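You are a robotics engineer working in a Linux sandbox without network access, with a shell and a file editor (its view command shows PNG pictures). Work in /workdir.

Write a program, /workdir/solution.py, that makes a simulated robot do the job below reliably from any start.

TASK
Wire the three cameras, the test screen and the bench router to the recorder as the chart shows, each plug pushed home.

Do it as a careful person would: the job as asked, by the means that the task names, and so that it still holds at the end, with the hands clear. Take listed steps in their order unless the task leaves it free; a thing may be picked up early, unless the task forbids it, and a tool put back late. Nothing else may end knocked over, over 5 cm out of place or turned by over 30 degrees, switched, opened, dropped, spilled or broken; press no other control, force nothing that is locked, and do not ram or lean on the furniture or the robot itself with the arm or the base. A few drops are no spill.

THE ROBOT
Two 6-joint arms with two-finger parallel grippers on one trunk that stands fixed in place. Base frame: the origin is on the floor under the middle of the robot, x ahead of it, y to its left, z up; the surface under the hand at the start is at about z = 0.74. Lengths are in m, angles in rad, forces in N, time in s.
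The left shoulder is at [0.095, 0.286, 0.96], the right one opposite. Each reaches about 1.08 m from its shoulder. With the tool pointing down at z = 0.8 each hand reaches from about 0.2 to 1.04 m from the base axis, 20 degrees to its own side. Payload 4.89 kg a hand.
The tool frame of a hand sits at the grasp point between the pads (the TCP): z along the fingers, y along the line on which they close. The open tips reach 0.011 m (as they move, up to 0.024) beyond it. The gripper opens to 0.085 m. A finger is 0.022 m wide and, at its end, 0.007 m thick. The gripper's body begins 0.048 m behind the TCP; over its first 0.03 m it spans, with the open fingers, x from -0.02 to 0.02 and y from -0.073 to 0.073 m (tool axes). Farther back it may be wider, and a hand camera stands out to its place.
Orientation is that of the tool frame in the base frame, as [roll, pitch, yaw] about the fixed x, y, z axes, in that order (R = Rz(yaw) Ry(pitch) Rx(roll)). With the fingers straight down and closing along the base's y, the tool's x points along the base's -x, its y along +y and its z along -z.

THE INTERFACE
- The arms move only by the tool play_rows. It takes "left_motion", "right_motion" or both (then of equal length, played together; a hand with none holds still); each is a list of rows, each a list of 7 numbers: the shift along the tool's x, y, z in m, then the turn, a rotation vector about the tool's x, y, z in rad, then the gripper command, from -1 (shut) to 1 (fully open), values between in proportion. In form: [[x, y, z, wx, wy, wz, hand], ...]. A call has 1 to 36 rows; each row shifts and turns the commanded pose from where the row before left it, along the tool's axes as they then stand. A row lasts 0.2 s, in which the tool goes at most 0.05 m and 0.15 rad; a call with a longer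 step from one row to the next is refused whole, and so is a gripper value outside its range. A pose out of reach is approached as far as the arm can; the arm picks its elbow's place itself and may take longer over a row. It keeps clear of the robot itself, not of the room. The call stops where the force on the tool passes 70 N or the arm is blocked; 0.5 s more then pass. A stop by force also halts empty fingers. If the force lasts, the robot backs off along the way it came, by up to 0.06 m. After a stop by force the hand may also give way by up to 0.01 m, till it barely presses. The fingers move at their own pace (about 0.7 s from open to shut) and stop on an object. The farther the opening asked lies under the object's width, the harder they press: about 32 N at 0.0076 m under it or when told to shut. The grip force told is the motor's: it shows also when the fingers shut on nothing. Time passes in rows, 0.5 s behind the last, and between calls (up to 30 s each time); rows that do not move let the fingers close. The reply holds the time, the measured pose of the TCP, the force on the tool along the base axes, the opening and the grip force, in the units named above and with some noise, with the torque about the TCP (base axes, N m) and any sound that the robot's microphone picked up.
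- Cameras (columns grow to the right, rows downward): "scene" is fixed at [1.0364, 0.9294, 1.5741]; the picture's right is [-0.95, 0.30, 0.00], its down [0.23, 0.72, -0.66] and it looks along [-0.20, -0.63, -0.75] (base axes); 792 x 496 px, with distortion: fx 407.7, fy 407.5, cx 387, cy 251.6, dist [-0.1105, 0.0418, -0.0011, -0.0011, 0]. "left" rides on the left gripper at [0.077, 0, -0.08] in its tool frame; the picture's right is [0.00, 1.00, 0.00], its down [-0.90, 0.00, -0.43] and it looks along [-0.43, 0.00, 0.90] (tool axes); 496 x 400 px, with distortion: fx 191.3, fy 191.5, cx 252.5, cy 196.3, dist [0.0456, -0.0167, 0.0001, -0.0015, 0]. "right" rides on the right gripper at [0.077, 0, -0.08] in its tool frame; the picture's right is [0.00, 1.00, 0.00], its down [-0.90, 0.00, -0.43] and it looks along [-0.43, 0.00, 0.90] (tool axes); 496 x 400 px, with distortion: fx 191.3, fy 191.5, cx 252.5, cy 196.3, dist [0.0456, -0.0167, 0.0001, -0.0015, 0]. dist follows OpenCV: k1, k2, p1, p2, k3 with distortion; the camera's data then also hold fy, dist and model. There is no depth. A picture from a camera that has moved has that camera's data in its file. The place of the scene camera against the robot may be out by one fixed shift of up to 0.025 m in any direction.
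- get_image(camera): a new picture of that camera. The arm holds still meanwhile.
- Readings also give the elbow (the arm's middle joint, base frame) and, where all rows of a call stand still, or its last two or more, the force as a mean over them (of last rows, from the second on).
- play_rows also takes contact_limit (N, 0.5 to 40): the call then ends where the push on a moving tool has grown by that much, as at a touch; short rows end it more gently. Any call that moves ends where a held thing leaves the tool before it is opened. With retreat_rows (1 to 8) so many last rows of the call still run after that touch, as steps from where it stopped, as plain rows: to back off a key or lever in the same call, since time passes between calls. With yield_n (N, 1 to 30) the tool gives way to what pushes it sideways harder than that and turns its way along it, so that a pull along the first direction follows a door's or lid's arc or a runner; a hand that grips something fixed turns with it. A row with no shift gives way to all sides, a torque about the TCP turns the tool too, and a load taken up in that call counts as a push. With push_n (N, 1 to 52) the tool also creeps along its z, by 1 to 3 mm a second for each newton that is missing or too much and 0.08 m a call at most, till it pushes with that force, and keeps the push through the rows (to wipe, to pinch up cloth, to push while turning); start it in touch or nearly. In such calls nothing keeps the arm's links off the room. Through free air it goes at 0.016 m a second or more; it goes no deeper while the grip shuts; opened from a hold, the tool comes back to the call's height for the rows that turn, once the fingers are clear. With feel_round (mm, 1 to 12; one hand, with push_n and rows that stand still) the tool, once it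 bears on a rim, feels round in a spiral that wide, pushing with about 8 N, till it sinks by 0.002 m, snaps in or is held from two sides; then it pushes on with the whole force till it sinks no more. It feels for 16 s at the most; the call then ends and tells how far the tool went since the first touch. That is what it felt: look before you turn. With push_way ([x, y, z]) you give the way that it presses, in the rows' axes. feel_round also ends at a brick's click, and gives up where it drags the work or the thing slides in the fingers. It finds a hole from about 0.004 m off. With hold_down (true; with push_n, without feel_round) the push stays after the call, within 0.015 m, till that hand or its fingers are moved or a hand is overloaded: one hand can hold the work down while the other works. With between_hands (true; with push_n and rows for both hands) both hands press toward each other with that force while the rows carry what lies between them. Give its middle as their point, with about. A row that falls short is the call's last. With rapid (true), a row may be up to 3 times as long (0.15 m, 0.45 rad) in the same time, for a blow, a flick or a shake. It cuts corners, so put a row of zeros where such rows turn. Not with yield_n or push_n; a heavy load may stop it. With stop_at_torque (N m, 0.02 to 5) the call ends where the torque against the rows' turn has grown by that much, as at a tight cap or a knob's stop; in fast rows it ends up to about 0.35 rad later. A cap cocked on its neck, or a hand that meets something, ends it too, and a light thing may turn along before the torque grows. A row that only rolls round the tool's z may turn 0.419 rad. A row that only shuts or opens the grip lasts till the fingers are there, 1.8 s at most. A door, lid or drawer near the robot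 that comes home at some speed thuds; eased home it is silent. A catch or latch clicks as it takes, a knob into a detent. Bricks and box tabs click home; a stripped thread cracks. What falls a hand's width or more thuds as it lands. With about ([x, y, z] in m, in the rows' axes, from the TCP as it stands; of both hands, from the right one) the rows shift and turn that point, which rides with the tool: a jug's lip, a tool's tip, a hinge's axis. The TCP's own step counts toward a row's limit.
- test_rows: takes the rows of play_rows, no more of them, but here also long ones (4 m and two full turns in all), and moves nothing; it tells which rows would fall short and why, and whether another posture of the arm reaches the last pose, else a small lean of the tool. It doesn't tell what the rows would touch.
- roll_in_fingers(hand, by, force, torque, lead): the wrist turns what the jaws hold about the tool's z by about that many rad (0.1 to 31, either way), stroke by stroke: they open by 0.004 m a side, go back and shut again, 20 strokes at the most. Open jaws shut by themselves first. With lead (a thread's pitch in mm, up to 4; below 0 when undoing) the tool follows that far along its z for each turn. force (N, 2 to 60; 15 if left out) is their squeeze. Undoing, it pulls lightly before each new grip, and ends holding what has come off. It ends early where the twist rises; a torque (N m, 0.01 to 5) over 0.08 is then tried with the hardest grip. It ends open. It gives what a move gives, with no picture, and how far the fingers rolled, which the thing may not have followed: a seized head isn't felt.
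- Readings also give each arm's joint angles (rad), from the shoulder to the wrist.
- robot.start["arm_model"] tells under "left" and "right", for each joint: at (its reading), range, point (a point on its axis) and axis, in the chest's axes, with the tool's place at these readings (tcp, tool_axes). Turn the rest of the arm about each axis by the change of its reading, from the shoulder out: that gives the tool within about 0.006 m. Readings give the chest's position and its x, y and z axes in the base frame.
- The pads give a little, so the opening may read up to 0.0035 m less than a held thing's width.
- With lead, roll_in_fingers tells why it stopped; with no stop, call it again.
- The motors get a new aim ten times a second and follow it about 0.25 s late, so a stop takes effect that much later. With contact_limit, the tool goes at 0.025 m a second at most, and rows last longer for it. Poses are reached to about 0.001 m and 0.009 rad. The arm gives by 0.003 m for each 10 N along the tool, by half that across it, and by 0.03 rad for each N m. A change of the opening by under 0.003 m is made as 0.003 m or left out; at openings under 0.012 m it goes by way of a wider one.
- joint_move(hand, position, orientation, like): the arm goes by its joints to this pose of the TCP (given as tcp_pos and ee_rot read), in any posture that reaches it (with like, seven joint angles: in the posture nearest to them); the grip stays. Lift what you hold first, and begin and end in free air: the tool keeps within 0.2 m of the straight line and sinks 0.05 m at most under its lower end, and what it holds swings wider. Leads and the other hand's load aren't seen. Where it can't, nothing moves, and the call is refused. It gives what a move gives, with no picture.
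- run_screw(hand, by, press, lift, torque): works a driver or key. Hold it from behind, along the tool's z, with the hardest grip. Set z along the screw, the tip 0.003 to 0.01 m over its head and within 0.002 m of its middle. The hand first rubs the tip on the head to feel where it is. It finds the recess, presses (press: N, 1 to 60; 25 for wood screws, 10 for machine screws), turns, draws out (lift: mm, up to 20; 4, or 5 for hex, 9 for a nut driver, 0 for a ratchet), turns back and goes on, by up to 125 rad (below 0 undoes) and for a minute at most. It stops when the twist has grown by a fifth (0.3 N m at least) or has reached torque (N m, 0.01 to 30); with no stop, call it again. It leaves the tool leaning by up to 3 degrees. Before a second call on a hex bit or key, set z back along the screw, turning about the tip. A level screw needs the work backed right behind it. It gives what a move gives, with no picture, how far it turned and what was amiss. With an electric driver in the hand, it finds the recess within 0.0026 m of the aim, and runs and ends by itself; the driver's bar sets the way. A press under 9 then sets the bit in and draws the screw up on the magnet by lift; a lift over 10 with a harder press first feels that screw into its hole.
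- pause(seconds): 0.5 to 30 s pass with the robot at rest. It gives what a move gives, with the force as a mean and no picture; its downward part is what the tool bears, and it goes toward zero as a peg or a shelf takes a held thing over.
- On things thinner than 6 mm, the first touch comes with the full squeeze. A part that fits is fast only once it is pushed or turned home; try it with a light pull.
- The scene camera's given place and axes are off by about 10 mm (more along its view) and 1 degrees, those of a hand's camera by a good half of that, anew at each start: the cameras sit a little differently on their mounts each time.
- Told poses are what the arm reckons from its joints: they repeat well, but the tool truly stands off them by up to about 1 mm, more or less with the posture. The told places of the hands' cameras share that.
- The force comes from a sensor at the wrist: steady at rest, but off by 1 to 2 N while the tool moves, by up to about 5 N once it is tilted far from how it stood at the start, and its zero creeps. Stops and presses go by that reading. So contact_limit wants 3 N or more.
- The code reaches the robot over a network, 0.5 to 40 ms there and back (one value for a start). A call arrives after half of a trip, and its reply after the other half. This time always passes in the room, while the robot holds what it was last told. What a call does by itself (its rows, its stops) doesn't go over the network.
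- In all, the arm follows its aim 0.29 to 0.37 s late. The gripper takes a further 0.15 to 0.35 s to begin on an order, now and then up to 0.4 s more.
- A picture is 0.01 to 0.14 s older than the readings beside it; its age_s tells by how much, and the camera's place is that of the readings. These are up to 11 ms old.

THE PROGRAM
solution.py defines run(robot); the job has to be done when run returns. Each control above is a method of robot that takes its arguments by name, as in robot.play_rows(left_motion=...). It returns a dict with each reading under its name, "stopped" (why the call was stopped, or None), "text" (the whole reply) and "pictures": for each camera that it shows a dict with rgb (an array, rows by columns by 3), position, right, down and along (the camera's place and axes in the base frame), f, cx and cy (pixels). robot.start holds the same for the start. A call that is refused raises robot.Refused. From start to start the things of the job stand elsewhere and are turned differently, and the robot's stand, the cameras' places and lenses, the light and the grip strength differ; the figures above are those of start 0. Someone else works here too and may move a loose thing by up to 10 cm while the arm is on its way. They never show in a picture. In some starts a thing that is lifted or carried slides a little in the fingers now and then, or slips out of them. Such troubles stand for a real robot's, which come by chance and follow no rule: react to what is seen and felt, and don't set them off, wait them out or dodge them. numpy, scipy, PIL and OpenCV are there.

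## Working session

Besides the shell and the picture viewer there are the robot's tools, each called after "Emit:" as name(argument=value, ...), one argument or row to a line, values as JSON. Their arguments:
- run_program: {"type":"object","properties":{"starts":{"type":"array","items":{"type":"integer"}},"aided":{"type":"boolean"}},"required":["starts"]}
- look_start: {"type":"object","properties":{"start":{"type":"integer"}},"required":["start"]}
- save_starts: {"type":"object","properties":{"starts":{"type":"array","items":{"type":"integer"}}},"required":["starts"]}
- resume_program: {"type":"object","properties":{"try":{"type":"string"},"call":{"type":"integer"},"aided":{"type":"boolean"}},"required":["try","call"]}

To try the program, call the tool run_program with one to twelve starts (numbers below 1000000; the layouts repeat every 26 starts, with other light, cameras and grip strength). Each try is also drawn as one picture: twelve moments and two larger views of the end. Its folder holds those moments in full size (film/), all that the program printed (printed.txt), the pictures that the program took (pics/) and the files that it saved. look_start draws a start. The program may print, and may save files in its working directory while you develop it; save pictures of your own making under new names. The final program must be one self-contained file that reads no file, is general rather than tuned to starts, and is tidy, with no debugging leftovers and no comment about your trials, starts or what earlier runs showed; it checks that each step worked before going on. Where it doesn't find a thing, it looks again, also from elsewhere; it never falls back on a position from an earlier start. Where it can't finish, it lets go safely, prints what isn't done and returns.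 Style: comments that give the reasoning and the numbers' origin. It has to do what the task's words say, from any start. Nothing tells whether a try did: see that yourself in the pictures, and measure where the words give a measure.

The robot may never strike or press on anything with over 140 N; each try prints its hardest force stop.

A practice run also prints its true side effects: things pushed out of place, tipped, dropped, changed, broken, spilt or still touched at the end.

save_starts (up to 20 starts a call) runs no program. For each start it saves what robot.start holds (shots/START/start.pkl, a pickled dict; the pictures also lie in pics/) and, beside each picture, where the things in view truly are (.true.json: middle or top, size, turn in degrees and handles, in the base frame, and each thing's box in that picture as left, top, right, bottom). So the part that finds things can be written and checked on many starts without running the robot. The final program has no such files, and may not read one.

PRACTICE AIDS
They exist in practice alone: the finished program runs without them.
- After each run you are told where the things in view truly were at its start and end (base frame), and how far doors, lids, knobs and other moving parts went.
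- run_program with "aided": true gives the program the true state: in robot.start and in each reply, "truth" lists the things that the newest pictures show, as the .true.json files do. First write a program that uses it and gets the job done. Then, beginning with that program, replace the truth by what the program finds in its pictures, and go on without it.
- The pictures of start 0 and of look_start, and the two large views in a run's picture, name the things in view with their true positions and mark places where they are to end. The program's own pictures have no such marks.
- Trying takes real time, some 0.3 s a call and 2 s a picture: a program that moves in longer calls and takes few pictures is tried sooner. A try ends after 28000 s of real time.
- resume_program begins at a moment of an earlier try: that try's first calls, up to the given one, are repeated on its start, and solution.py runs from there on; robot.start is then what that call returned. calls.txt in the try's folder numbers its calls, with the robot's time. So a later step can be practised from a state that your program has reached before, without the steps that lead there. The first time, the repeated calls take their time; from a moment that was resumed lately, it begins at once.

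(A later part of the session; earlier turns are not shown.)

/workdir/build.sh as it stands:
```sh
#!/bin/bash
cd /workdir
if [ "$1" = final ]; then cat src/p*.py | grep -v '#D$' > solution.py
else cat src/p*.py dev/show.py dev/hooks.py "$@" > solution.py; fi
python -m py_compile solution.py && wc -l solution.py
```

```bash
cd /workdir && ./build.sh
```

```text
1632 solution.py
```

Emit:
run_program(
  starts=[8,9,10,11,12,13,14,15,17],
  aided=true,
)

```text
start 8: the program ran to its end; ended at 3851 s after 1685 calls; force stops 0; side effects: none; picture: runs/013_start8/film.png
truly, at the start (base frame, m): yellow video lead middle [0.795, 0.481, 0.743]; yellow video plug middle [0.914, 0.638, 0.746], turned -42.0 degrees; yellow video plug middle [0.665, 0.335, 0.746], turned 131.0 degrees; yellow video lead middle [0.87, 0.534, 0.744]; yellow video plug middle [1.006, 0.674, 0.746], turned -49.0 degrees; yellow video plug middle [0.708, 0.444, 0.747], turned 100.0 degrees; yellow video lead middle [0.716, 0.266, 0.744]; yellow video plug middle [0.87, 0.393, 0.746], turned -49.0 degrees; yellow video plug middle [0.561, 0.141, 0.747], turned 130.0 degrees; black screen lead middle [0.533, 0.157, 0.743]; black screen plug middle [0.675, 0.298, 0.746], turned -45.0 degrees; black screen plug middle [0.392, 0.017, 0.746], turned 135.0 degrees; blue network lead middle [0.628, 0.156, 0.744]; blue network plug middle [0.783, 0.283, 0.747], turned -53.0 degrees; blue network plug middle [0.479, 0.021, 0.746], turned 133.0 degrees
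truly, at the end (base frame, m): yellow video lead middle [0.811, 0.51, 0.743]; yellow video plug middle [0.928, 0.673, 0.746], turned -30.0 degrees; yellow video lead middle [0.842, 0.533, 0.744]; yellow video plug middle [0.994, 0.662, 0.746], turned -48.0 degrees; yellow video lead middle [0.86, 0.479, 0.743]; yellow video plug middle [1.015, 0.603, 0.746], turned -52.0 degrees; yellow video plug middle [0.701, 0.368, 0.747], turned 100.0 degrees; black screen lead middle [0.513, 0.088, 0.743]; black screen plug middle [0.628, 0.25, 0.746], turned -30.0 degrees; black screen plug middle [0.368, -0.042, 0.746], turned 122.0 degrees; blue network lead middle [0.644, 0.287, 0.743]; blue network plug middle [0.808, 0.399, 0.747], turned -79.0 degrees; blue network plug middle [0.494, 0.149, 0.746], turned 136.0 degrees; sample lamp middle [1.333, 0.562, 0.888], turned -135.0 degrees; wiring chart middle [1.1, 0.212, 0.873], turned -139.0 degrees; small white bulb middle [1.241, 0.831, 0.772], turned -135.0 degrees
Stopped: too many moves were needed.
Not done: no plug is home in LOBBY, STAIRS, GATE, CAM 1, CAM 2, CAM 3, SCREEN, NET, TEST SCREEN, ROUTER.

start 9: the program ran to its end; ended at 1019 s after 587 calls; force stops 0; side effects: none; picture: runs/013_start9/film.png
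truly, at the start (base frame, m): yellow video lead middle [0.854, 0.632, 0.743]; yellow video plug middle [1.0, 0.768, 0.746], turned -47.0 degrees; yellow video plug middle [0.708, 0.496, 0.746], turned 133.0 degrees; yellow video lead middle [0.864, 0.492, 0.743]; yellow video plug middle [0.984, 0.652, 0.746], turned -37.0 degrees; yellow video plug middle [0.745, 0.332, 0.746], turned 143.0 degrees; yellow video lead middle [0.719, 0.351, 0.743]; yellow video plug middle [0.851, 0.501, 0.746], turned -41.0 degrees; yellow video plug middle [0.587, 0.201, 0.746], turned 139.0 degrees; black screen lead middle [0.545, 0.226, 0.743]; black screen plug middle [0.698, 0.355, 0.746], turned -50.0 degrees; black screen plug middle [0.393, 0.098, 0.746], turned 130.0 degrees; blue network lead middle [0.504, 0.277, 0.743]; blue network plug middle [0.654, 0.413, 0.746], turned -48.0 degrees; blue network plug middle [0.353, 0.142, 0.746], turned 132.0 degrees; caddy leaflet middle [0.828, -0.128, 0.873], turned 45.0 degrees
truly, at the end (base frame, m): yellow video lead middle [0.815, 0.5, 0.759]; yellow video plug middle [0.958, 0.52, 0.78], turned -135.0 degrees; yellow video lead middle [0.865, 0.533, 0.762]; yellow video plug middle [1.014, 0.577, 0.78], turned -135.0 degrees; yellow video lead middle [0.807, 0.518, 0.761]; yellow video plug middle [0.901, 0.463, 0.78], turned -135.0 degrees; yellow video plug middle [0.847, 0.409, 0.78], turned -135.0 degrees; black screen lead middle [0.629, 0.333, 0.759]; black screen plug middle [0.636, 0.199, 0.779], turned -134.0 degrees; blue network lead middle [0.573, 0.263, 0.763]; blue network plug middle [0.714, 0.273, 0.78], turned -135.0 degrees; blue network plug middle [0.553, 0.111, 0.78], turned -135.0 degrees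; sample lamp middle [1.333, 0.633, 0.888], turned -135.0 degrees; wiring chart middle [1.103, 0.289, 0.873], turned -133.0 degrees; small white bulb middle [1.241, 0.902, 0.772], turned -135.0 degrees; wooden bulb rest middle [1.241, 0.902, 0.749], turned -135.0 degrees
All ten plugs are home.

start 10: the program ran to its end; ended at 1131 s after 647 calls; force stops 0; side effects: none; picture: runs/013_start10/film.png
truly, at the start (base frame, m): yellow video lead middle [0.82, 0.53, 0.743]; yellow video plug middle [0.97, 0.662, 0.746], turned -49.0 degrees; yellow video plug middle [0.67, 0.398, 0.746], turned 131.0 degrees; yellow video lead middle [0.887, 0.547, 0.743]; yellow video plug middle [1.035, 0.681, 0.746], turned -48.0 degrees; yellow video plug middle [0.739, 0.413, 0.746], turned 132.0 degrees; yellow video lead middle [0.816, 0.352, 0.748]; yellow video plug middle [0.948, 0.501, 0.746], turned -41.0 degrees; yellow video plug middle [0.696, 0.192, 0.749], turned 150.0 degrees; black screen lead middle [0.536, 0.185, 0.743]; black screen plug middle [0.683, 0.319, 0.746], turned -48.0 degrees; black screen plug middle [0.388, 0.051, 0.746], turned 132.0 degrees; blue network lead middle [0.59, 0.136, 0.743]; blue network plug middle [0.748, 0.264, 0.746], turned -52.0 degrees; blue network plug middle [0.433, 0.008, 0.746], turned 129.0 degrees; caddy leaflet middle [0.828, -0.199, 0.873], turned 45.0 degrees
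truly, at the end (base frame, m): yellow video lead middle [0.815, 0.429, 0.759]; yellow video plug middle [0.958, 0.449, 0.78], turned -135.0 degrees; yellow video plug middle [0.787, 0.279, 0.78], turned -135.0 degrees; yellow video lead middle [0.807, 0.448, 0.761]; yellow video plug middle [0.847, 0.338, 0.78], turned -135.0 degrees; yellow video lead middle [0.865, 0.462, 0.761]; yellow video plug middle [1.014, 0.506, 0.779], turned -135.0 degrees; yellow video plug middle [0.817, 0.309, 0.78], turned -135.0 degrees; black screen lead middle [0.63, 0.262, 0.76]; black screen plug middle [0.749, 0.241, 0.779], turned -135.0 degrees; black screen plug middle [0.636, 0.128, 0.78], turned -135.0 degrees; blue network lead middle [0.574, 0.191, 0.758]; blue network plug middle [0.714, 0.202, 0.78], turned -134.0 degrees; blue network plug middle [0.553, 0.041, 0.78], turned -135.0 degrees; sample lamp middle [1.333, 0.562, 0.888], turned -135.0 degrees; wiring chart middle [1.164, 0.248, 0.873], turned -149.0 degrees
All ten plugs are home.

start 11: the program ran to its end; ended at 1188 s after 660 calls; force stops 0; side effects: none; picture: runs/013_start11/film.png
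truly, at the start (base frame, m): yellow video lead middle [0.79, 0.579, 0.743]; yellow video plug middle [0.938, 0.713, 0.746], turned -48.0 degrees; yellow video plug middle [0.642, 0.445, 0.746], turned 132.0 degrees; yellow video lead middle [0.87, 0.531, 0.744]; yellow video plug middle [1.03, 0.65, 0.746], turned -55.0 degrees; yellow video plug middle [0.711, 0.412, 0.746], turned 126.0 degrees; yellow video lead middle [0.765, 0.405, 0.744]; yellow video plug middle [0.919, 0.525, 0.747], turned -63.0 degrees; yellow video plug middle [0.631, 0.258, 0.747], turned 141.0 degrees; black screen lead middle [0.582, 0.228, 0.743]; black screen plug middle [0.749, 0.338, 0.746], turned -56.0 degrees; black screen plug middle [0.415, 0.119, 0.746], turned 123.0 degrees; blue network lead middle [0.481, 0.245, 0.743]; blue network plug middle [0.629, 0.383, 0.746], turned -47.0 degrees; blue network plug middle [0.333, 0.107, 0.746], turned 133.0 degrees
truly, at the end (base frame, m): yellow video lead middle [0.78, 0.464, 0.759]; yellow video plug middle [0.923, 0.485, 0.78], turned -135.0 degrees; yellow video plug middle [0.752, 0.314, 0.78], turned -135.0 degrees; yellow video lead middle [0.772, 0.483, 0.761]; yellow video plug middle [0.866, 0.428, 0.78], turned -135.0 degrees; yellow video plug middle [0.811, 0.374, 0.78], turned -135.0 degrees; yellow video lead middle [0.83, 0.497, 0.761]; yellow video plug middle [0.979, 0.541, 0.78], turned -135.0 degrees; yellow video plug middle [0.782, 0.344, 0.78], turned -135.0 degrees; black screen lead middle [0.595, 0.298, 0.76]; black screen plug middle [0.714, 0.276, 0.78], turned -135.0 degrees; black screen plug middle [0.601, 0.163, 0.78], turned -135.0 degrees; blue network lead middle [0.538, 0.228, 0.763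]; blue network plug middle [0.679, 0.237, 0.78], turned -134.0 degrees; blue network plug middle [0.518, 0.076, 0.779], turned -135.0 degrees; sample lamp middle [1.298, 0.598, 0.888], turned -135.0 degrees
All ten plugs are home.

start 12: the program ran to its end; ended at 1098 s after 618 calls; force stops 0; side effects: none; picture: runs/013_start12/film.png
truly, at the start (base frame, m): yellow video lead middle [0.852, 0.563, 0.743]; yellow video plug middle [0.997, 0.7, 0.746], turned -46.0 degrees; yellow video plug middle [0.707, 0.425, 0.746], turned 134.0 degrees; yellow video lead middle [0.84, 0.449, 0.744]; yellow video plug middle [0.994, 0.575, 0.746], turned -52.0 degrees; yellow video plug middle [0.692, 0.315, 0.747], turned 138.0 degrees; yellow video lead middle [0.742, 0.331, 0.744]; yellow video plug middle [0.889, 0.446, 0.747], turned -72.0 degrees; yellow video plug middle [0.618, 0.179, 0.746], turned 138.0 degrees; black screen lead middle [0.519, 0.177, 0.743]; black screen plug middle [0.654, 0.324, 0.746], turned -42.0 degrees; black screen plug middle [0.385, 0.029, 0.746], turned 138.0 degrees; blue network lead middle [0.467, 0.201, 0.743]; blue network plug middle [0.614, 0.34, 0.746], turned -46.0 degrees; blue network plug middle [0.321, 0.061, 0.746], turned 134.0 degrees; caddy leaflet middle [0.828, -0.199, 0.873], turned 45.0 degrees
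truly, at the end (base frame, m): yellow video lead middle [0.807, 0.448, 0.761]; yellow video plug middle [0.901, 0.393, 0.78], turned -135.0 degrees; yellow video plug middle [0.847, 0.338, 0.78], turned -135.0 degrees; yellow video lead middle [0.816, 0.429, 0.759]; yellow video plug middle [0.958, 0.449, 0.78], turned -135.0 degrees; yellow video plug middle [0.787, 0.279, 0.78], turned -135.0 degrees; yellow video lead middle [0.865, 0.462, 0.761]; yellow video plug middle [1.014, 0.506, 0.78], turned -135.0 degrees; yellow video plug middle [0.817, 0.309, 0.78], turned -136.0 degrees; black screen lead middle [0.63, 0.262, 0.76]; black screen plug middle [0.749, 0.241, 0.78], turned -135.0 degrees; black screen plug middle [0.636, 0.128, 0.779], turned -135.0 degrees; blue network lead middle [0.573, 0.192, 0.763]; blue network plug middle [0.714, 0.202, 0.78], turned -134.0 degrees; blue network plug middle [0.553, 0.041, 0.78], turned -135.0 degrees; sample lamp middle [1.333, 0.562, 0.888], turned -135.0 degrees
All ten plugs are home.

start 13: the program ran to its end; ended at 1132 s after 635 calls; force stops 0; side effects: none; picture: runs/013_start13/film.png
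truly, at the start (base frame, m): yellow video lead middle [0.818, 0.486, 0.743]; yellow video plug middle [0.959, 0.627, 0.746], turned -45.0 degrees; yellow video plug middle [0.676, 0.346, 0.746], turned 135.0 degrees; yellow video lead middle [0.86, 0.393, 0.744]; yellow video plug middle [1.035, 0.482, 0.746], turned -72.0 degrees; yellow video plug middle [0.69, 0.292, 0.747], turned 118.0 degrees; yellow video lead middle [0.762, 0.321, 0.744]; yellow video plug middle [0.936, 0.408, 0.747], turned -75.0 degrees; yellow video plug middle [0.598, 0.209, 0.746], turned 123.0 degrees; black screen lead middle [0.645, 0.145, 0.744]; black screen plug middle [0.805, 0.265, 0.746], turned -52.0 degrees; black screen plug middle [0.48, 0.034, 0.746], turned 122.0 degrees; blue network lead middle [0.579, 0.098, 0.743]; blue network plug middle [0.724, 0.236, 0.746], turned -49.0 degrees; blue network plug middle [0.44, -0.048, 0.746], turned 134.0 degrees; caddy leaflet middle [0.864, -0.234, 0.873], turned 45.0 degrees
truly, at the end (base frame, m): yellow video lead middle [0.843, 0.413, 0.76]; yellow video plug middle [0.937, 0.358, 0.78], turned -135.0 degrees; yellow video plug middle [0.882, 0.303, 0.78], turned -135.0 degrees; yellow video lead middle [0.851, 0.394, 0.759]; yellow video plug middle [0.993, 0.414, 0.78], turned -134.0 degrees; yellow video plug middle [0.823, 0.244, 0.78], turned -135.0 degrees; yellow video lead middle [0.9, 0.427, 0.761]; yellow video plug middle [1.05, 0.471, 0.78], turned -135.0 degrees; yellow video plug middle [0.853, 0.274, 0.78], turned -135.0 degrees; black screen lead middle [0.664, 0.227, 0.76]; black screen plug middle [0.784, 0.206, 0.78], turned -135.0 degrees; black screen plug middle [0.671, 0.093, 0.78], turned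 -135.0 degrees; blue network lead middle [0.609, 0.156, 0.759]; blue network plug middle [0.75, 0.167, 0.78], turned -135.0 degrees; blue network plug middle [0.589, 0.006, 0.78], turned -135.0 degrees; sample lamp middle [1.368, 0.527, 0.888], turned -135.0 degrees
All ten plugs are home.

start 14: the program ran to its end; ended at 1333 s after 715 calls; force stops 0; side effects: none; picture: runs/013_start14/film.png
truly, at the start (base frame, m): yellow video lead middle [0.867, 0.546, 0.743]; yellow video plug middle [1.012, 0.683, 0.746], turned -47.0 degrees; yellow video plug middle [0.721, 0.41, 0.746], turned 133.0 degrees; yellow video lead middle [0.941, 0.469, 0.743]; yellow video plug middle [1.086, 0.606, 0.746], turned -47.0 degrees; yellow video plug middle [0.796, 0.332, 0.746], turned 133.0 degrees; yellow video lead middle [0.693, 0.28, 0.744]; yellow video plug middle [0.843, 0.411, 0.746], turned -48.0 degrees; yellow video plug middle [0.528, 0.171, 0.747], turned 116.0 degrees; black screen lead middle [0.545, 0.106, 0.743]; black screen plug middle [0.633, 0.286, 0.746], turned -18.0 degrees; black screen plug middle [0.427, -0.052, 0.746], turned 141.0 degrees; blue network lead middle [0.502, 0.211, 0.743]; blue network plug middle [0.638, 0.361, 0.746], turned -42.0 degrees; blue network plug middle [0.366, 0.061, 0.746], turned 138.0 degrees; caddy leaflet middle [0.828, -0.199, 0.873], turned 45.0 degrees
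truly, at the end (base frame, m): yellow video lead middle [0.806, 0.447, 0.76]; yellow video plug middle [0.901, 0.393, 0.78], turned -135.0 degrees; yellow video plug middle [0.847, 0.338, 0.78], turned -135.0 degrees; yellow video lead middle [0.816, 0.429, 0.759]; yellow video plug middle [0.958, 0.449, 0.78], turned -135.0 degrees; yellow video plug middle [0.787, 0.279, 0.78], turned -135.0 degrees; yellow video lead middle [0.866, 0.462, 0.76]; yellow video plug middle [1.014, 0.506, 0.78], turned -135.0 degrees; yellow video plug middle [0.817, 0.309, 0.78], turned -136.0 degrees; black screen lead middle [0.629, 0.262, 0.76]; black screen plug middle [0.749, 0.241, 0.78], turned -135.0 degrees; black screen plug middle [0.636, 0.128, 0.78], turned -135.0 degrees; blue network lead middle [0.573, 0.192, 0.763]; blue network plug middle [0.714, 0.202, 0.78], turned -134.0 degrees; blue network plug middle [0.553, 0.041, 0.78], turned -135.0 degrees; sample lamp middle [1.333, 0.562, 0.888], turned -135.0 degrees
All ten plugs are home.

start 15: the program ran to its end; ended at 978 s after 580 calls; force stops 0; side effects: none; picture: runs/013_start15/film.png
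truly, at the start (base frame, m): yellow video lead middle [0.874, 0.562, 0.743]; yellow video plug middle [1.019, 0.699, 0.746], turned -47.0 degrees; yellow video plug middle [0.728, 0.425, 0.746], turned 133.0 degrees; yellow video lead middle [0.903, 0.508, 0.743]; yellow video plug middle [1.067, 0.622, 0.746], turned -54.0 degrees; yellow video plug middle [0.747, 0.384, 0.746], turned 134.0 degrees; yellow video lead middle [0.795, 0.341, 0.743]; yellow video plug middle [0.921, 0.495, 0.746], turned -27.0 degrees; yellow video plug middle [0.648, 0.205, 0.746], turned 137.0 degrees; black screen lead middle [0.554, 0.158, 0.743]; black screen plug middle [0.702, 0.292, 0.746], turned -48.0 degrees; black screen plug middle [0.407, 0.024, 0.746], turned 132.0 degrees; blue network lead middle [0.472, 0.195, 0.743]; blue network plug middle [0.608, 0.345, 0.746], turned -42.0 degrees; blue network plug middle [0.335, 0.046, 0.746], turned 138.0 degrees
truly, at the end (base frame, m): yellow video lead middle [0.815, 0.429, 0.759]; yellow video plug middle [0.958, 0.449, 0.779], turned -135.0 degrees; yellow video plug middle [0.788, 0.279, 0.78], turned -135.0 degrees; yellow video lead middle [0.866, 0.463, 0.763]; yellow video plug middle [1.015, 0.506, 0.781], turned -137.0 degrees; yellow video plug middle [0.817, 0.309, 0.78], turned -136.0 degrees; yellow video lead middle [0.806, 0.447, 0.76]; yellow video plug middle [0.847, 0.338, 0.78], turned -135.0 degrees; black screen lead middle [0.629, 0.262, 0.76]; black screen plug middle [0.749, 0.241, 0.78], turned -135.0 degrees; black screen plug middle [0.636, 0.128, 0.78], turned -135.0 degrees; blue network lead middle [0.573, 0.192, 0.764]; blue network plug middle [0.714, 0.202, 0.78], turned -135.0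 degrees; blue network plug middle [0.553, 0.041, 0.78], turned -135.0 degrees; sample lamp middle [1.333, 0.562, 0.888], turned -135.0 degrees; wooden bulb rest middle [1.241, 0.831, 0.749], turned -135.0 degrees
All ten plugs are home.

start 17: the program ran to its end; ended at 1062 s after 605 calls; force stops 0; side effects: none; picture: runs/013_start17/film.png
truly, at the start (base frame, m): yellow video lead middle [0.83, 0.531, 0.743]; yellow video plug middle [0.989, 0.651, 0.746], turned -54.0 degrees; yellow video plug middle [0.669, 0.413, 0.746], turned 125.0 degrees; yellow video lead middle [0.863, 0.625, 0.743]; yellow video plug middle [0.988, 0.78, 0.746], turned -38.0 degrees; yellow video plug middle [0.728, 0.48, 0.746], turned 132.0 degrees; yellow video lead middle [0.737, 0.332, 0.743]; yellow video plug middle [0.886, 0.466, 0.746], turned -48.0 degrees; yellow video plug middle [0.588, 0.199, 0.746], turned 132.0 degrees; black screen lead middle [0.552, 0.252, 0.743]; black screen plug middle [0.698, 0.388, 0.746], turned -47.0 degrees; black screen plug middle [0.405, 0.117, 0.746], turned 133.0 degrees; blue network lead middle [0.494, 0.287, 0.743]; blue network plug middle [0.632, 0.436, 0.746], turned -43.0 degrees; blue network plug middle [0.356, 0.139, 0.746], turned 137.0 degrees
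truly, at the end (base frame, m): yellow video lead middle [0.864, 0.534, 0.765]; yellow video plug middle [1.014, 0.577, 0.78], turned -135.0 degrees; yellow video plug middle [0.817, 0.379, 0.78], turned -135.0 degrees; yellow video lead middle [0.809, 0.519, 0.76]; yellow video plug middle [0.901, 0.464, 0.779], turned -135.0 degrees; yellow video plug middle [0.847, 0.409, 0.78], turned -134.0 degrees; yellow video lead middle [0.815, 0.499, 0.758]; yellow video plug middle [0.958, 0.52, 0.78], turned -135.0 degrees; yellow video plug middle [0.787, 0.35, 0.78], turned -135.0 degrees; black screen lead middle [0.63, 0.333, 0.759]; black screen plug middle [0.749, 0.312, 0.779], turned -135.0 degrees; black screen plug middle [0.636, 0.199, 0.78], turned -135.0 degrees; blue network lead middle [0.573, 0.263, 0.763]; blue network plug middle [0.714, 0.273, 0.78], turned -134.0 degrees; blue network plug middle [0.553, 0.112, 0.78], turned -135.0 degrees; sample lamp middle [1.333, 0.633, 0.888], turned -135.0 degrees
All ten plugs are home.
```

```bash
cd /workdir && ./lg.sh runs/013*; grep -E "MOVE|seen|FAILED" runs/013_start8/log.txt | cut -c1-150 | head -100
```

```text
013_start10 {11 10 7 8 40} | 0 y-188,-59>y-368,-170 s {16 10+10 8+10 9 18} | 1 b381,-70>b565,-85 | 2 y-184,-185>y-314,-85 s | 3 b117,-100>b197,-85 c touch@158 | 4 y23,-144>CAM 1 | 5 y82,-85>CAM 2 | 6 y82,-182>CAM 3 | 7 y-328,-131>GATE | 8 b199,-91>NET | 9 k138,-120>SCREEN | 10 y-240,-161>STAIRS | 11 y-290,-93>LOBBY | 12 k445,-151>TEST SCREEN | 13 b513,-98>ROUTER
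013_start11 | 0 y-183,-46>y-363,-85 | 1 k374,-107>k504,-113 | 2 k109,-76>k189,-113 c touch@122 | 3 y237,-109>y157,-85 c | 4 y41,-115>CAM 1 | 5 y156,-76>CAM 2 | 6 k190,-127>SCREEN | 7 b123,-151>NET | 8 y69,-186>CAM 3 feel | 9 y-331,-53>GATE {10+5 10 9+5 11 11} | 10 y-235,-98>y-275,-85 | 11 k448,-126>TEST SCREEN | 12 y-229,-172>STAIRS | 13 y-276,-84>LOBBY | 14 b460,-182>ROUTER
013_start12 | 0 y-106,-62>y-286,-113 | 1 y124,-109>y84,-141 s FAIL | 2 y108,-90>y68,-141 s | 3 b164,-182>NET feel | 4 y37,-176>CAM 1 {7+13 7 7+13 10 11} | 5 y73,-140>CAM 2 | 6 y125,-103>CAM 3 feel | 7 k146,-142>SCREEN | 8 y-321,-168>GATE | 9 y-249,-90>STAIRS | 10 y-297,-116>LOBBY | 11 k450,-134>TEST SCREEN | 12 b460,-196>ROUTER
013_start13 | 0 y-112,-52>y-352,-170 | 1 y40,-129>y120,-113 s | 2 y115,-191>CAM 1 | 3 y122,-111>CAM 2 | 4 k81,-43>k81,-113 s | 5 b161,-79>NET | 6 k80,-112>SCREEN | 7 k458,-114>k458,-170 s | 8 y147,-153>CAM 3 | 9 y-299,-193>GATE feel | 10 k449,-169>TEST SCREEN | 11 b503,-87>ROUTER | 12 y-232,-39>STAIRS feel | 13 y-290,-160>LOBBY
013_start14 | 0 y-49,-69>y-289,-113 s | 1 k460,-46>k565,-85 s | 2 y-191,-112>y-321,-85 | 3 k438,-89>k565,-85 | 4 y-191,-87>y-321,-85 | 5 k439,-85>k565,-85 | 6 y41,-47>y121,-141 s | 7 y38,-155>CAM 1 | 8 k167,-78>SCREEN | 9 b133,-179>NET | 10 y92,-95>CAM 2 | 11 y122,-140>CAM 3 | 12 y-326,-148>GATE | 13 y-248,-58>STAIRS | 14 y-301,-83>LOBBY | 15 k445,-106>TEST SCREEN | 16 b464,-174>ROUTER
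013_start15 | 0 y-164,-74>y-344,-113 s {7+11 7+11 5 8 12} | 1 y39,-118>y79,-113 | 2 y49,-74>CAM 1 | 3 k135,-85>SCREEN | 4 b165,-188>NET | 5 y80,-112>CAM 2 | 6 k448,-116>TEST SCREEN | 7 b461,-184>ROUTER | 8 y22,-160>CAM 3 | 9 y-329,-118>GATE | 10 y-242,-153>STAIRS | 11 y-290,-81>LOBBY feel
013_start17 | 0 y-67,-28>y-247,-141 s | 1 k120,-105>k200,-141 s lost FAIL | 2 k119,-94>k199,-141 c touch@117 | 3 y34,-150>CAM 1 feel | 4 y123,-143>CAM 2 | 5 y136,-73>CAM 3 | 6 k202,-146>SCREEN | 7 b134,-186>NET | 8 k445,-144>TEST SCREEN | 9 y-320,-176>GATE | 10 y-255,-140>STAIRS | 11 y-263,-95>LOBBY | 12 b463,-186>ROUTER
013_start8 | 0 y-55,-38>y-295,-113 s | 1 k550,-110>k565,-85 | 2 y22,-188>y62,-170 s | 3 b301,-60>b541,-170 {13 8 7 35 22+4} | 4 y-118,-107>y-298,-85 | 5 b360,-144>b565,-170 | 6 y-92,-98>y-332,-85 {15 10 7 37+12 18} | 7 b324,-143>b564,-170 {11 10 8 36 16} {13 9 9 36 16+25} | 8 y-99,-106>y-339,-85 | 9 b325,-142>b565,-141 {11 9 7 36 17} {13 11 8 36 16} | 10 y-120,-100>y-300,-85 {13 10 9 39 16+29} {16 12 8 39 17} | 11 b384,-130>b564,-141 {11 11 7 36 16} {12 12 7 36 17} | 12 y-121,-101>y-301,-85 {13 10 8 38 17} {16 11 9 39 17} | 13 b383,-130>b563,-141 {11 10 7 36 17} {13 12 7 36 15+27} | 14 y-121,-101>y-301,-85 | 15 b383,-130>b563,-141 {10 11 7 36 17+29} {13 12 7 36 15} | 16 y-121,-101>y-301,-85 {14 10 9 39 16} {15 12 8 39 17} | 17 b383,-130>b563,-141 {10 11 6 36 16+29} {13 12 7 36 17+26} | 18 y-122,-99>y-302,-85 {14 9 8 38 17} {16 11 8 38 17} | 19 b382,-129>b562,-141 {12 10 6 36 18+25} {14 13 7 36 16} | 20 y-123,-101>y-303,-85 {9 14 8 39 17+29} {16 11 8 39 18} | 21 b382,-129>b562,-141 {11 11 7 36 17} {13 12 7 36 16} | 22 y-124,-101>y-304,-85 {14 10 7 38 17} {17 12 9 39 18} | 23 b382,-129>b562,-141 {12 10 8 36 17+27} {12 12 7 36 16+26} | 24 y-123,-101>y-303,-85 {13 10 9 39 16}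 {14 12 9 39 17} | 25 b382,-130>b562,-141 {12 10 8 36 17} {12 11 7 36 16+25} | 26 y-123,-100>y-303,-85 | 27 b381,-131>b561,-141 {11 10 7 36 17} {13 13 8 36 17+27} | 28 y-124,-102>y-304,-85 {14 10 8 39 17} {16 12 8 39 17} | 29 b381,-130>b561,-141 {13 11 8 36 17} {13 12 7 36 16+26} | 30 y-125,-101>y-305,-85 {14 10 7 38 17} {15 12 7 39 18} | 31 b381,-131>b561,-141 | 32 y-124,-100>y-304,-85 {14 10 8 38 16} {15 12 7 39 17} | 33 b381,-130>b561,-141 {11 10 8 36 16} {13 12 8 36 17} | 34 y-123,-101>y-303,-85 {14 10 8 39 16} | 35 b381,-130>b561,-141 {11 10 7 36 17+27} {12 12 7 36 15} | 36 y-124,-100>y-304,-85 {14 11 9 38 17} {16 12 9 39 17} | 37 b382,-129>b562,-141 {12 12 8 36 16+29} | 38 y-124,-100>y-304,-85 | 39 b381,-131>b561,-141 {11 9 7 36 17} {13 12 7 36 16+27} | 40 y-125,-101>y-305,-85 {13 11 9 38 16+30} {15 12 9 38 17} | 41 b380,-131>b560,-141 {12 9 8 36 17} {12 12 7 36 17} | 42 y-125,-101>y-305,-85 {12 10 7 39 17} {15 12 8 39 17} | 43 b380,-130>b560,-141 {12 9 7 36 17} {14 11 7 36 17} | 44 y-124,-102>y-304,-85
013_start9 | 0 y-68,-78>y-308,-141 s | 1 y79,-76>CAM 1 | 2 y126,-33>y86,-113 s | 3 y87,-113>CAM 2 | 4 y37,-175>CAM 3 feel | 5 y-325,-143>GATE | 6 k143,-83>SCREEN | 7 b135,-154>NET feel | 8 y-238,-170>STAIRS | 9 y-291,-99>LOBBY | 10 k448,-125>TEST SCREEN | 11 b467,-184>ROUTER
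  seen 14 12 8 6 23 
MOVE 0 yel(-55,-38,7 h175 p2) -> yel(-295,-113,6 h180 p0) -2.64 shift [175.   5. -17.] 0.66
  seen 13 9 7 8 23 
MOVE 1 bla(550,-110,6 h0 p0) -> bla(565,-85,6 h0 p0) -0.3 push [ 0. 25.  0.] 0.0
  seen 13 10 7 7 22 
MOVE 2 yel(22,-188,7 h-35 p2) -> yel(62,-170,6 h0 p0) 0.14 shift [-35.  32. -17.] 0.87
  seen 14 7 7 7 23 
MOVE 3 blu(301,-60,6 h10 p0) -> blu(541,-170,6 h0 p0) 0.6 push [10. 25.  0.] 0.0
  seen 13 8 7 35 22+4  OFF bla(189,-107,5 h182 p0)[ 2.  6. -1. -6.]
  seen 13 8 8 13 20 
MOVE 4 yel(-118,-107,7 h181 p1) -> yel(-298,-85,6 h180 p0) -8.6 push [181.  25.   0.] 0.0
  seen 15 10 7 10 20 
MOVE 5 blu(360,-144,6 h-2 p-0) -> blu(565,-170,6 h0 p0) -11.17 push [-2. 25.  0.] 0.0
  seen 12 12 7 17 17  OFF bla(597,-83,6 h-5 p1)[-7.  2.  0.  7.]
MOVE 6 yel(-92,-98,6 h176 p0) -> yel(-332,-85,6 h180 p0) -8.98 push [176.  25.   0.] 0.0
  seen 15 10 7 37+12 18 
  seen 17 10 9 16 20  OFF bla(597,-83,6 h-11 p0)[-7.  2.  0.  1.]
MOVE 7 blu(324,-143,6 h-3 p-0) -> blu(564,-170,6 h0 p0) -8.04 push [-3. 25.  0.] 0.0
  seen 11 10 8 36 16 
  seen 13 9 9 36 16+25 
MOVE 8 yel(-99,-106,7 h174 p2) -> yel(-339,-85,6 h180 p0) -8.94 push [174.  32.   0.] 0.09
  seen 14 10 9 28 18  OFF bla(597,-88,8 h-66 p-6)[ -8.  -3.   2. -53.]
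MOVE 9 blu(325,-142,6 h-2 p0) -> blu(565,-141,6 h0 p0) -8.1 push [-2. 25.  0.] 0.0
  seen 11 9 7 36 17 
  seen 13 11 8 36 16 
MOVE 10 yel(-120,-100,7 h175 p1) -> yel(-300,-85,6 h180 p0) -7.5 push [175.  25.   0.] 0.0
  seen 13 10 9 39 16+29 
  seen 16 12 8 39 17 
MOVE 11 blu(384,-130,6 h0 p0) -> blu(564,-141,6 h0 p0) -6.98 push [ 0. 25.  0.] 0.0
  seen 11 11 7 36 16 
  seen 12 12 7 36 17 
MOVE 12 yel(-121,-101,7 h176 p1) -> yel(-301,-85,6 h180 p0) -9.52 push [176.  25.   0.] 0.0
  seen 13 10 8 38 17  OFF bla(606,-87,12 h-17 p0)[-2. -2.  6. -4.]
  seen 16 11 9 39 17 
MOVE 13 blu(383,-130,6 h0 p0) -> blu(563,-141,6 h0 p0) -7.25 push [ 0. 25.  0.] 0.0
  seen 11 10 7 36 17 
  seen 13 12 7 36 15+27 
MOVE 14 yel(-121,-101,7 h175 p1) -> yel(-301,-85,6 h180 p0) -9.27 push [175.  25.   0.] 0.0
  seen 14 10 7 33 16+23  OFF bla(599,-88,7 h-72 p-3)[ -8.  -2.   1. -59.]
MOVE 15 blu(383,-130,6 h1 p0) -> blu(563,-141,6 h0 p0) -7.05 push [ 1. 25.  0.] 0.0
  seen 10 11 7 36 17+29 
  seen 13 12 7 36 15 
MOVE 16 yel(-121,-101,7 h175 p1) -> yel(-301,-85,6 h180 p0) -9.43 push [175.  25.   0.] 0.0
  seen 14 10 9 39 16 
  seen 15 12 8 39 17 
MOVE 17 blu(383,-130,6 h0 p0) -> blu(563,-141,6 h0 p0) -7.22 push [ 0. 25.  0.] 0.0
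  seen 10 11 6 36 16+29 
  seen 13 12 7 36 17+26 
MOVE 18 yel(-122,-99,7 h176 p1) -> yel(-302,-85,6 h180 p0) -9.48 push [176.  25.   0.] 0.0
  seen 14 9 8 38 17 
  seen 16 11 8 38 17 
MOVE 19 blu(382,-129,6 h1 p0) -> blu(562,-141,6 h0 p0) -7.16 push [ 1. 25.  0.] 0.0
  seen 12 10 6 36 18+25 
  seen 14 13 7 36 16 
MOVE 20 yel(-123,-101,7 h177 p1) -> yel(-303,-85,6 h180 p0) -9.11 push [177.  25.   0.] 0.0
  seen 9 14 8 39 17+29 
  seen 16 11 8 39 18 
MOVE 21 blu(382,-129,6 h1 p0) -> blu(562,-141,6 h0 p0) -7.11 push [ 1. 25.  0.] 0.0
  seen 11 11 7 36 17 
  seen 13 12 7 36 16  OFF bla(606,-89,11 h-19 p0)[-1. -3.  5. -6.]
MOVE 22 yel(-124,-101,7 h177 p1) -> yel(-304,-85,6 h180 p0) -9.26 push [177.  25.   0.] 0.0
  seen 14 10 7 38 17 
  seen 17 12 9 39 18 
MOVE 23 blu(382,-129,6 h0 p0) -> blu(562,-141,6 h0 p0) -7.16 push [ 0. 25.  0.] 0.0
  seen 12 10 8 36 17+27 
  seen 12 12 7 36 16+26 
MOVE 24 yel(-123,-101,7 h176 p1) -> yel(-303,-85,6 h180 p0) -9.26 push [176.  25.   0.] 0.0
  seen 13 10 9 39 16  OFF bla(605,-88,10 h-19 p0)[-2. -3.  4. -6.]
  seen 14 12 9 39 17 
MOVE 25 blu(382,-130,6 h1 p0) -> blu(562,-141,6 h0 p0) -7.22 push [ 1. 25.  0.] 0.0
  seen 12 10 8 36 17 
  seen 12 11 7 36 16+25 
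MOVE 26 yel(-123,-100,7 h176 p1) -> yel(-303,-85,6 h180 p0) -9.31 push [176.  25.   0.] 0.0
  seen 13 11 7 33 16  OFF bla(599,-87,6 h-69 p-1)[ -8.  -2.   0. -56.]
MOVE 27 blu(381,-131,7 h0 p-0) -> blu(561,-141,6 h0 p0) -7.2 push [ 0. 25.  0.] 0.0
  seen 11 10 7 36 17 
  seen 13 13 8 36 17+27 
MOVE 28 yel(-124,-102,7 h177 p1) -> yel(-304,-85,6 h180 p0) -9.35 push [177.  25.   0.] 0.0
  seen 14 10 8 39 17 
  seen 16 12 8 39 17 
MOVE 29 blu(381,-130,6 h1 p0) -> blu(561,-141,6 h0 p0) -7.09 push [ 1. 25.  0.] 0.0
  seen 13 11 8 36 17 
  seen 13 12 7 36 16+26  OFF bla(605,-88,12 h-19 p0)[-2. -3.  6. -6.]
MOVE 30 yel(-125,-101,7 h176 p1) -> yel(-305,-85,6 h180 p0) -9.26 push [176.  25.   0.] 0.0
  seen 14 10 7 38 17 
  seen 15 12 7 39 18 
MOVE 31 blu(381,-131,6 h1 p0) -> blu(561,-141,6 h0 p0) -7.21 push [ 1. 25.  0.] 0.0
  seen 12 10 7 31 16  OFF bla(599,-87,7 h-70 p-4)[ -8.  -2.   1. -57.]
MOVE 32 yel(-124,-100,6 h176 p0) -> yel(-304,-85,6 h180 p0) -9.2 push [176.  25.   0.] 0.0
  seen 14 10 8 38 16 
  seen 15 12 7 39 17 
MOVE 33 blu(381,-130,6 h1 p0) -> blu(561,-141,6 h0 p0) -7.2 push [ 1. 25.  0.] 0.0
  seen 11 10 8 36 16 
  seen 13 12 8 36 17 
MOVE 34 yel(-123,-101,7 h176 p2) -> yel(-303,-85,6 h180 p0) -9.21 push [176.  25.   0.] 0.0
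  seen 14 10 8 39 16 
  seen 16 12 9 21 17  OFF bla(600,-83,7 h-10 p1)[-7.  3.  1.  2.]
MOVE 35 blu(381,-130,6 h1 p0) -> blu(561,-141,6 h0 p0) -7.27 push [ 1. 25.  0.] 0.0
  seen 11 10 7 36 17+27 
  seen 12 12 7 36 15 
```

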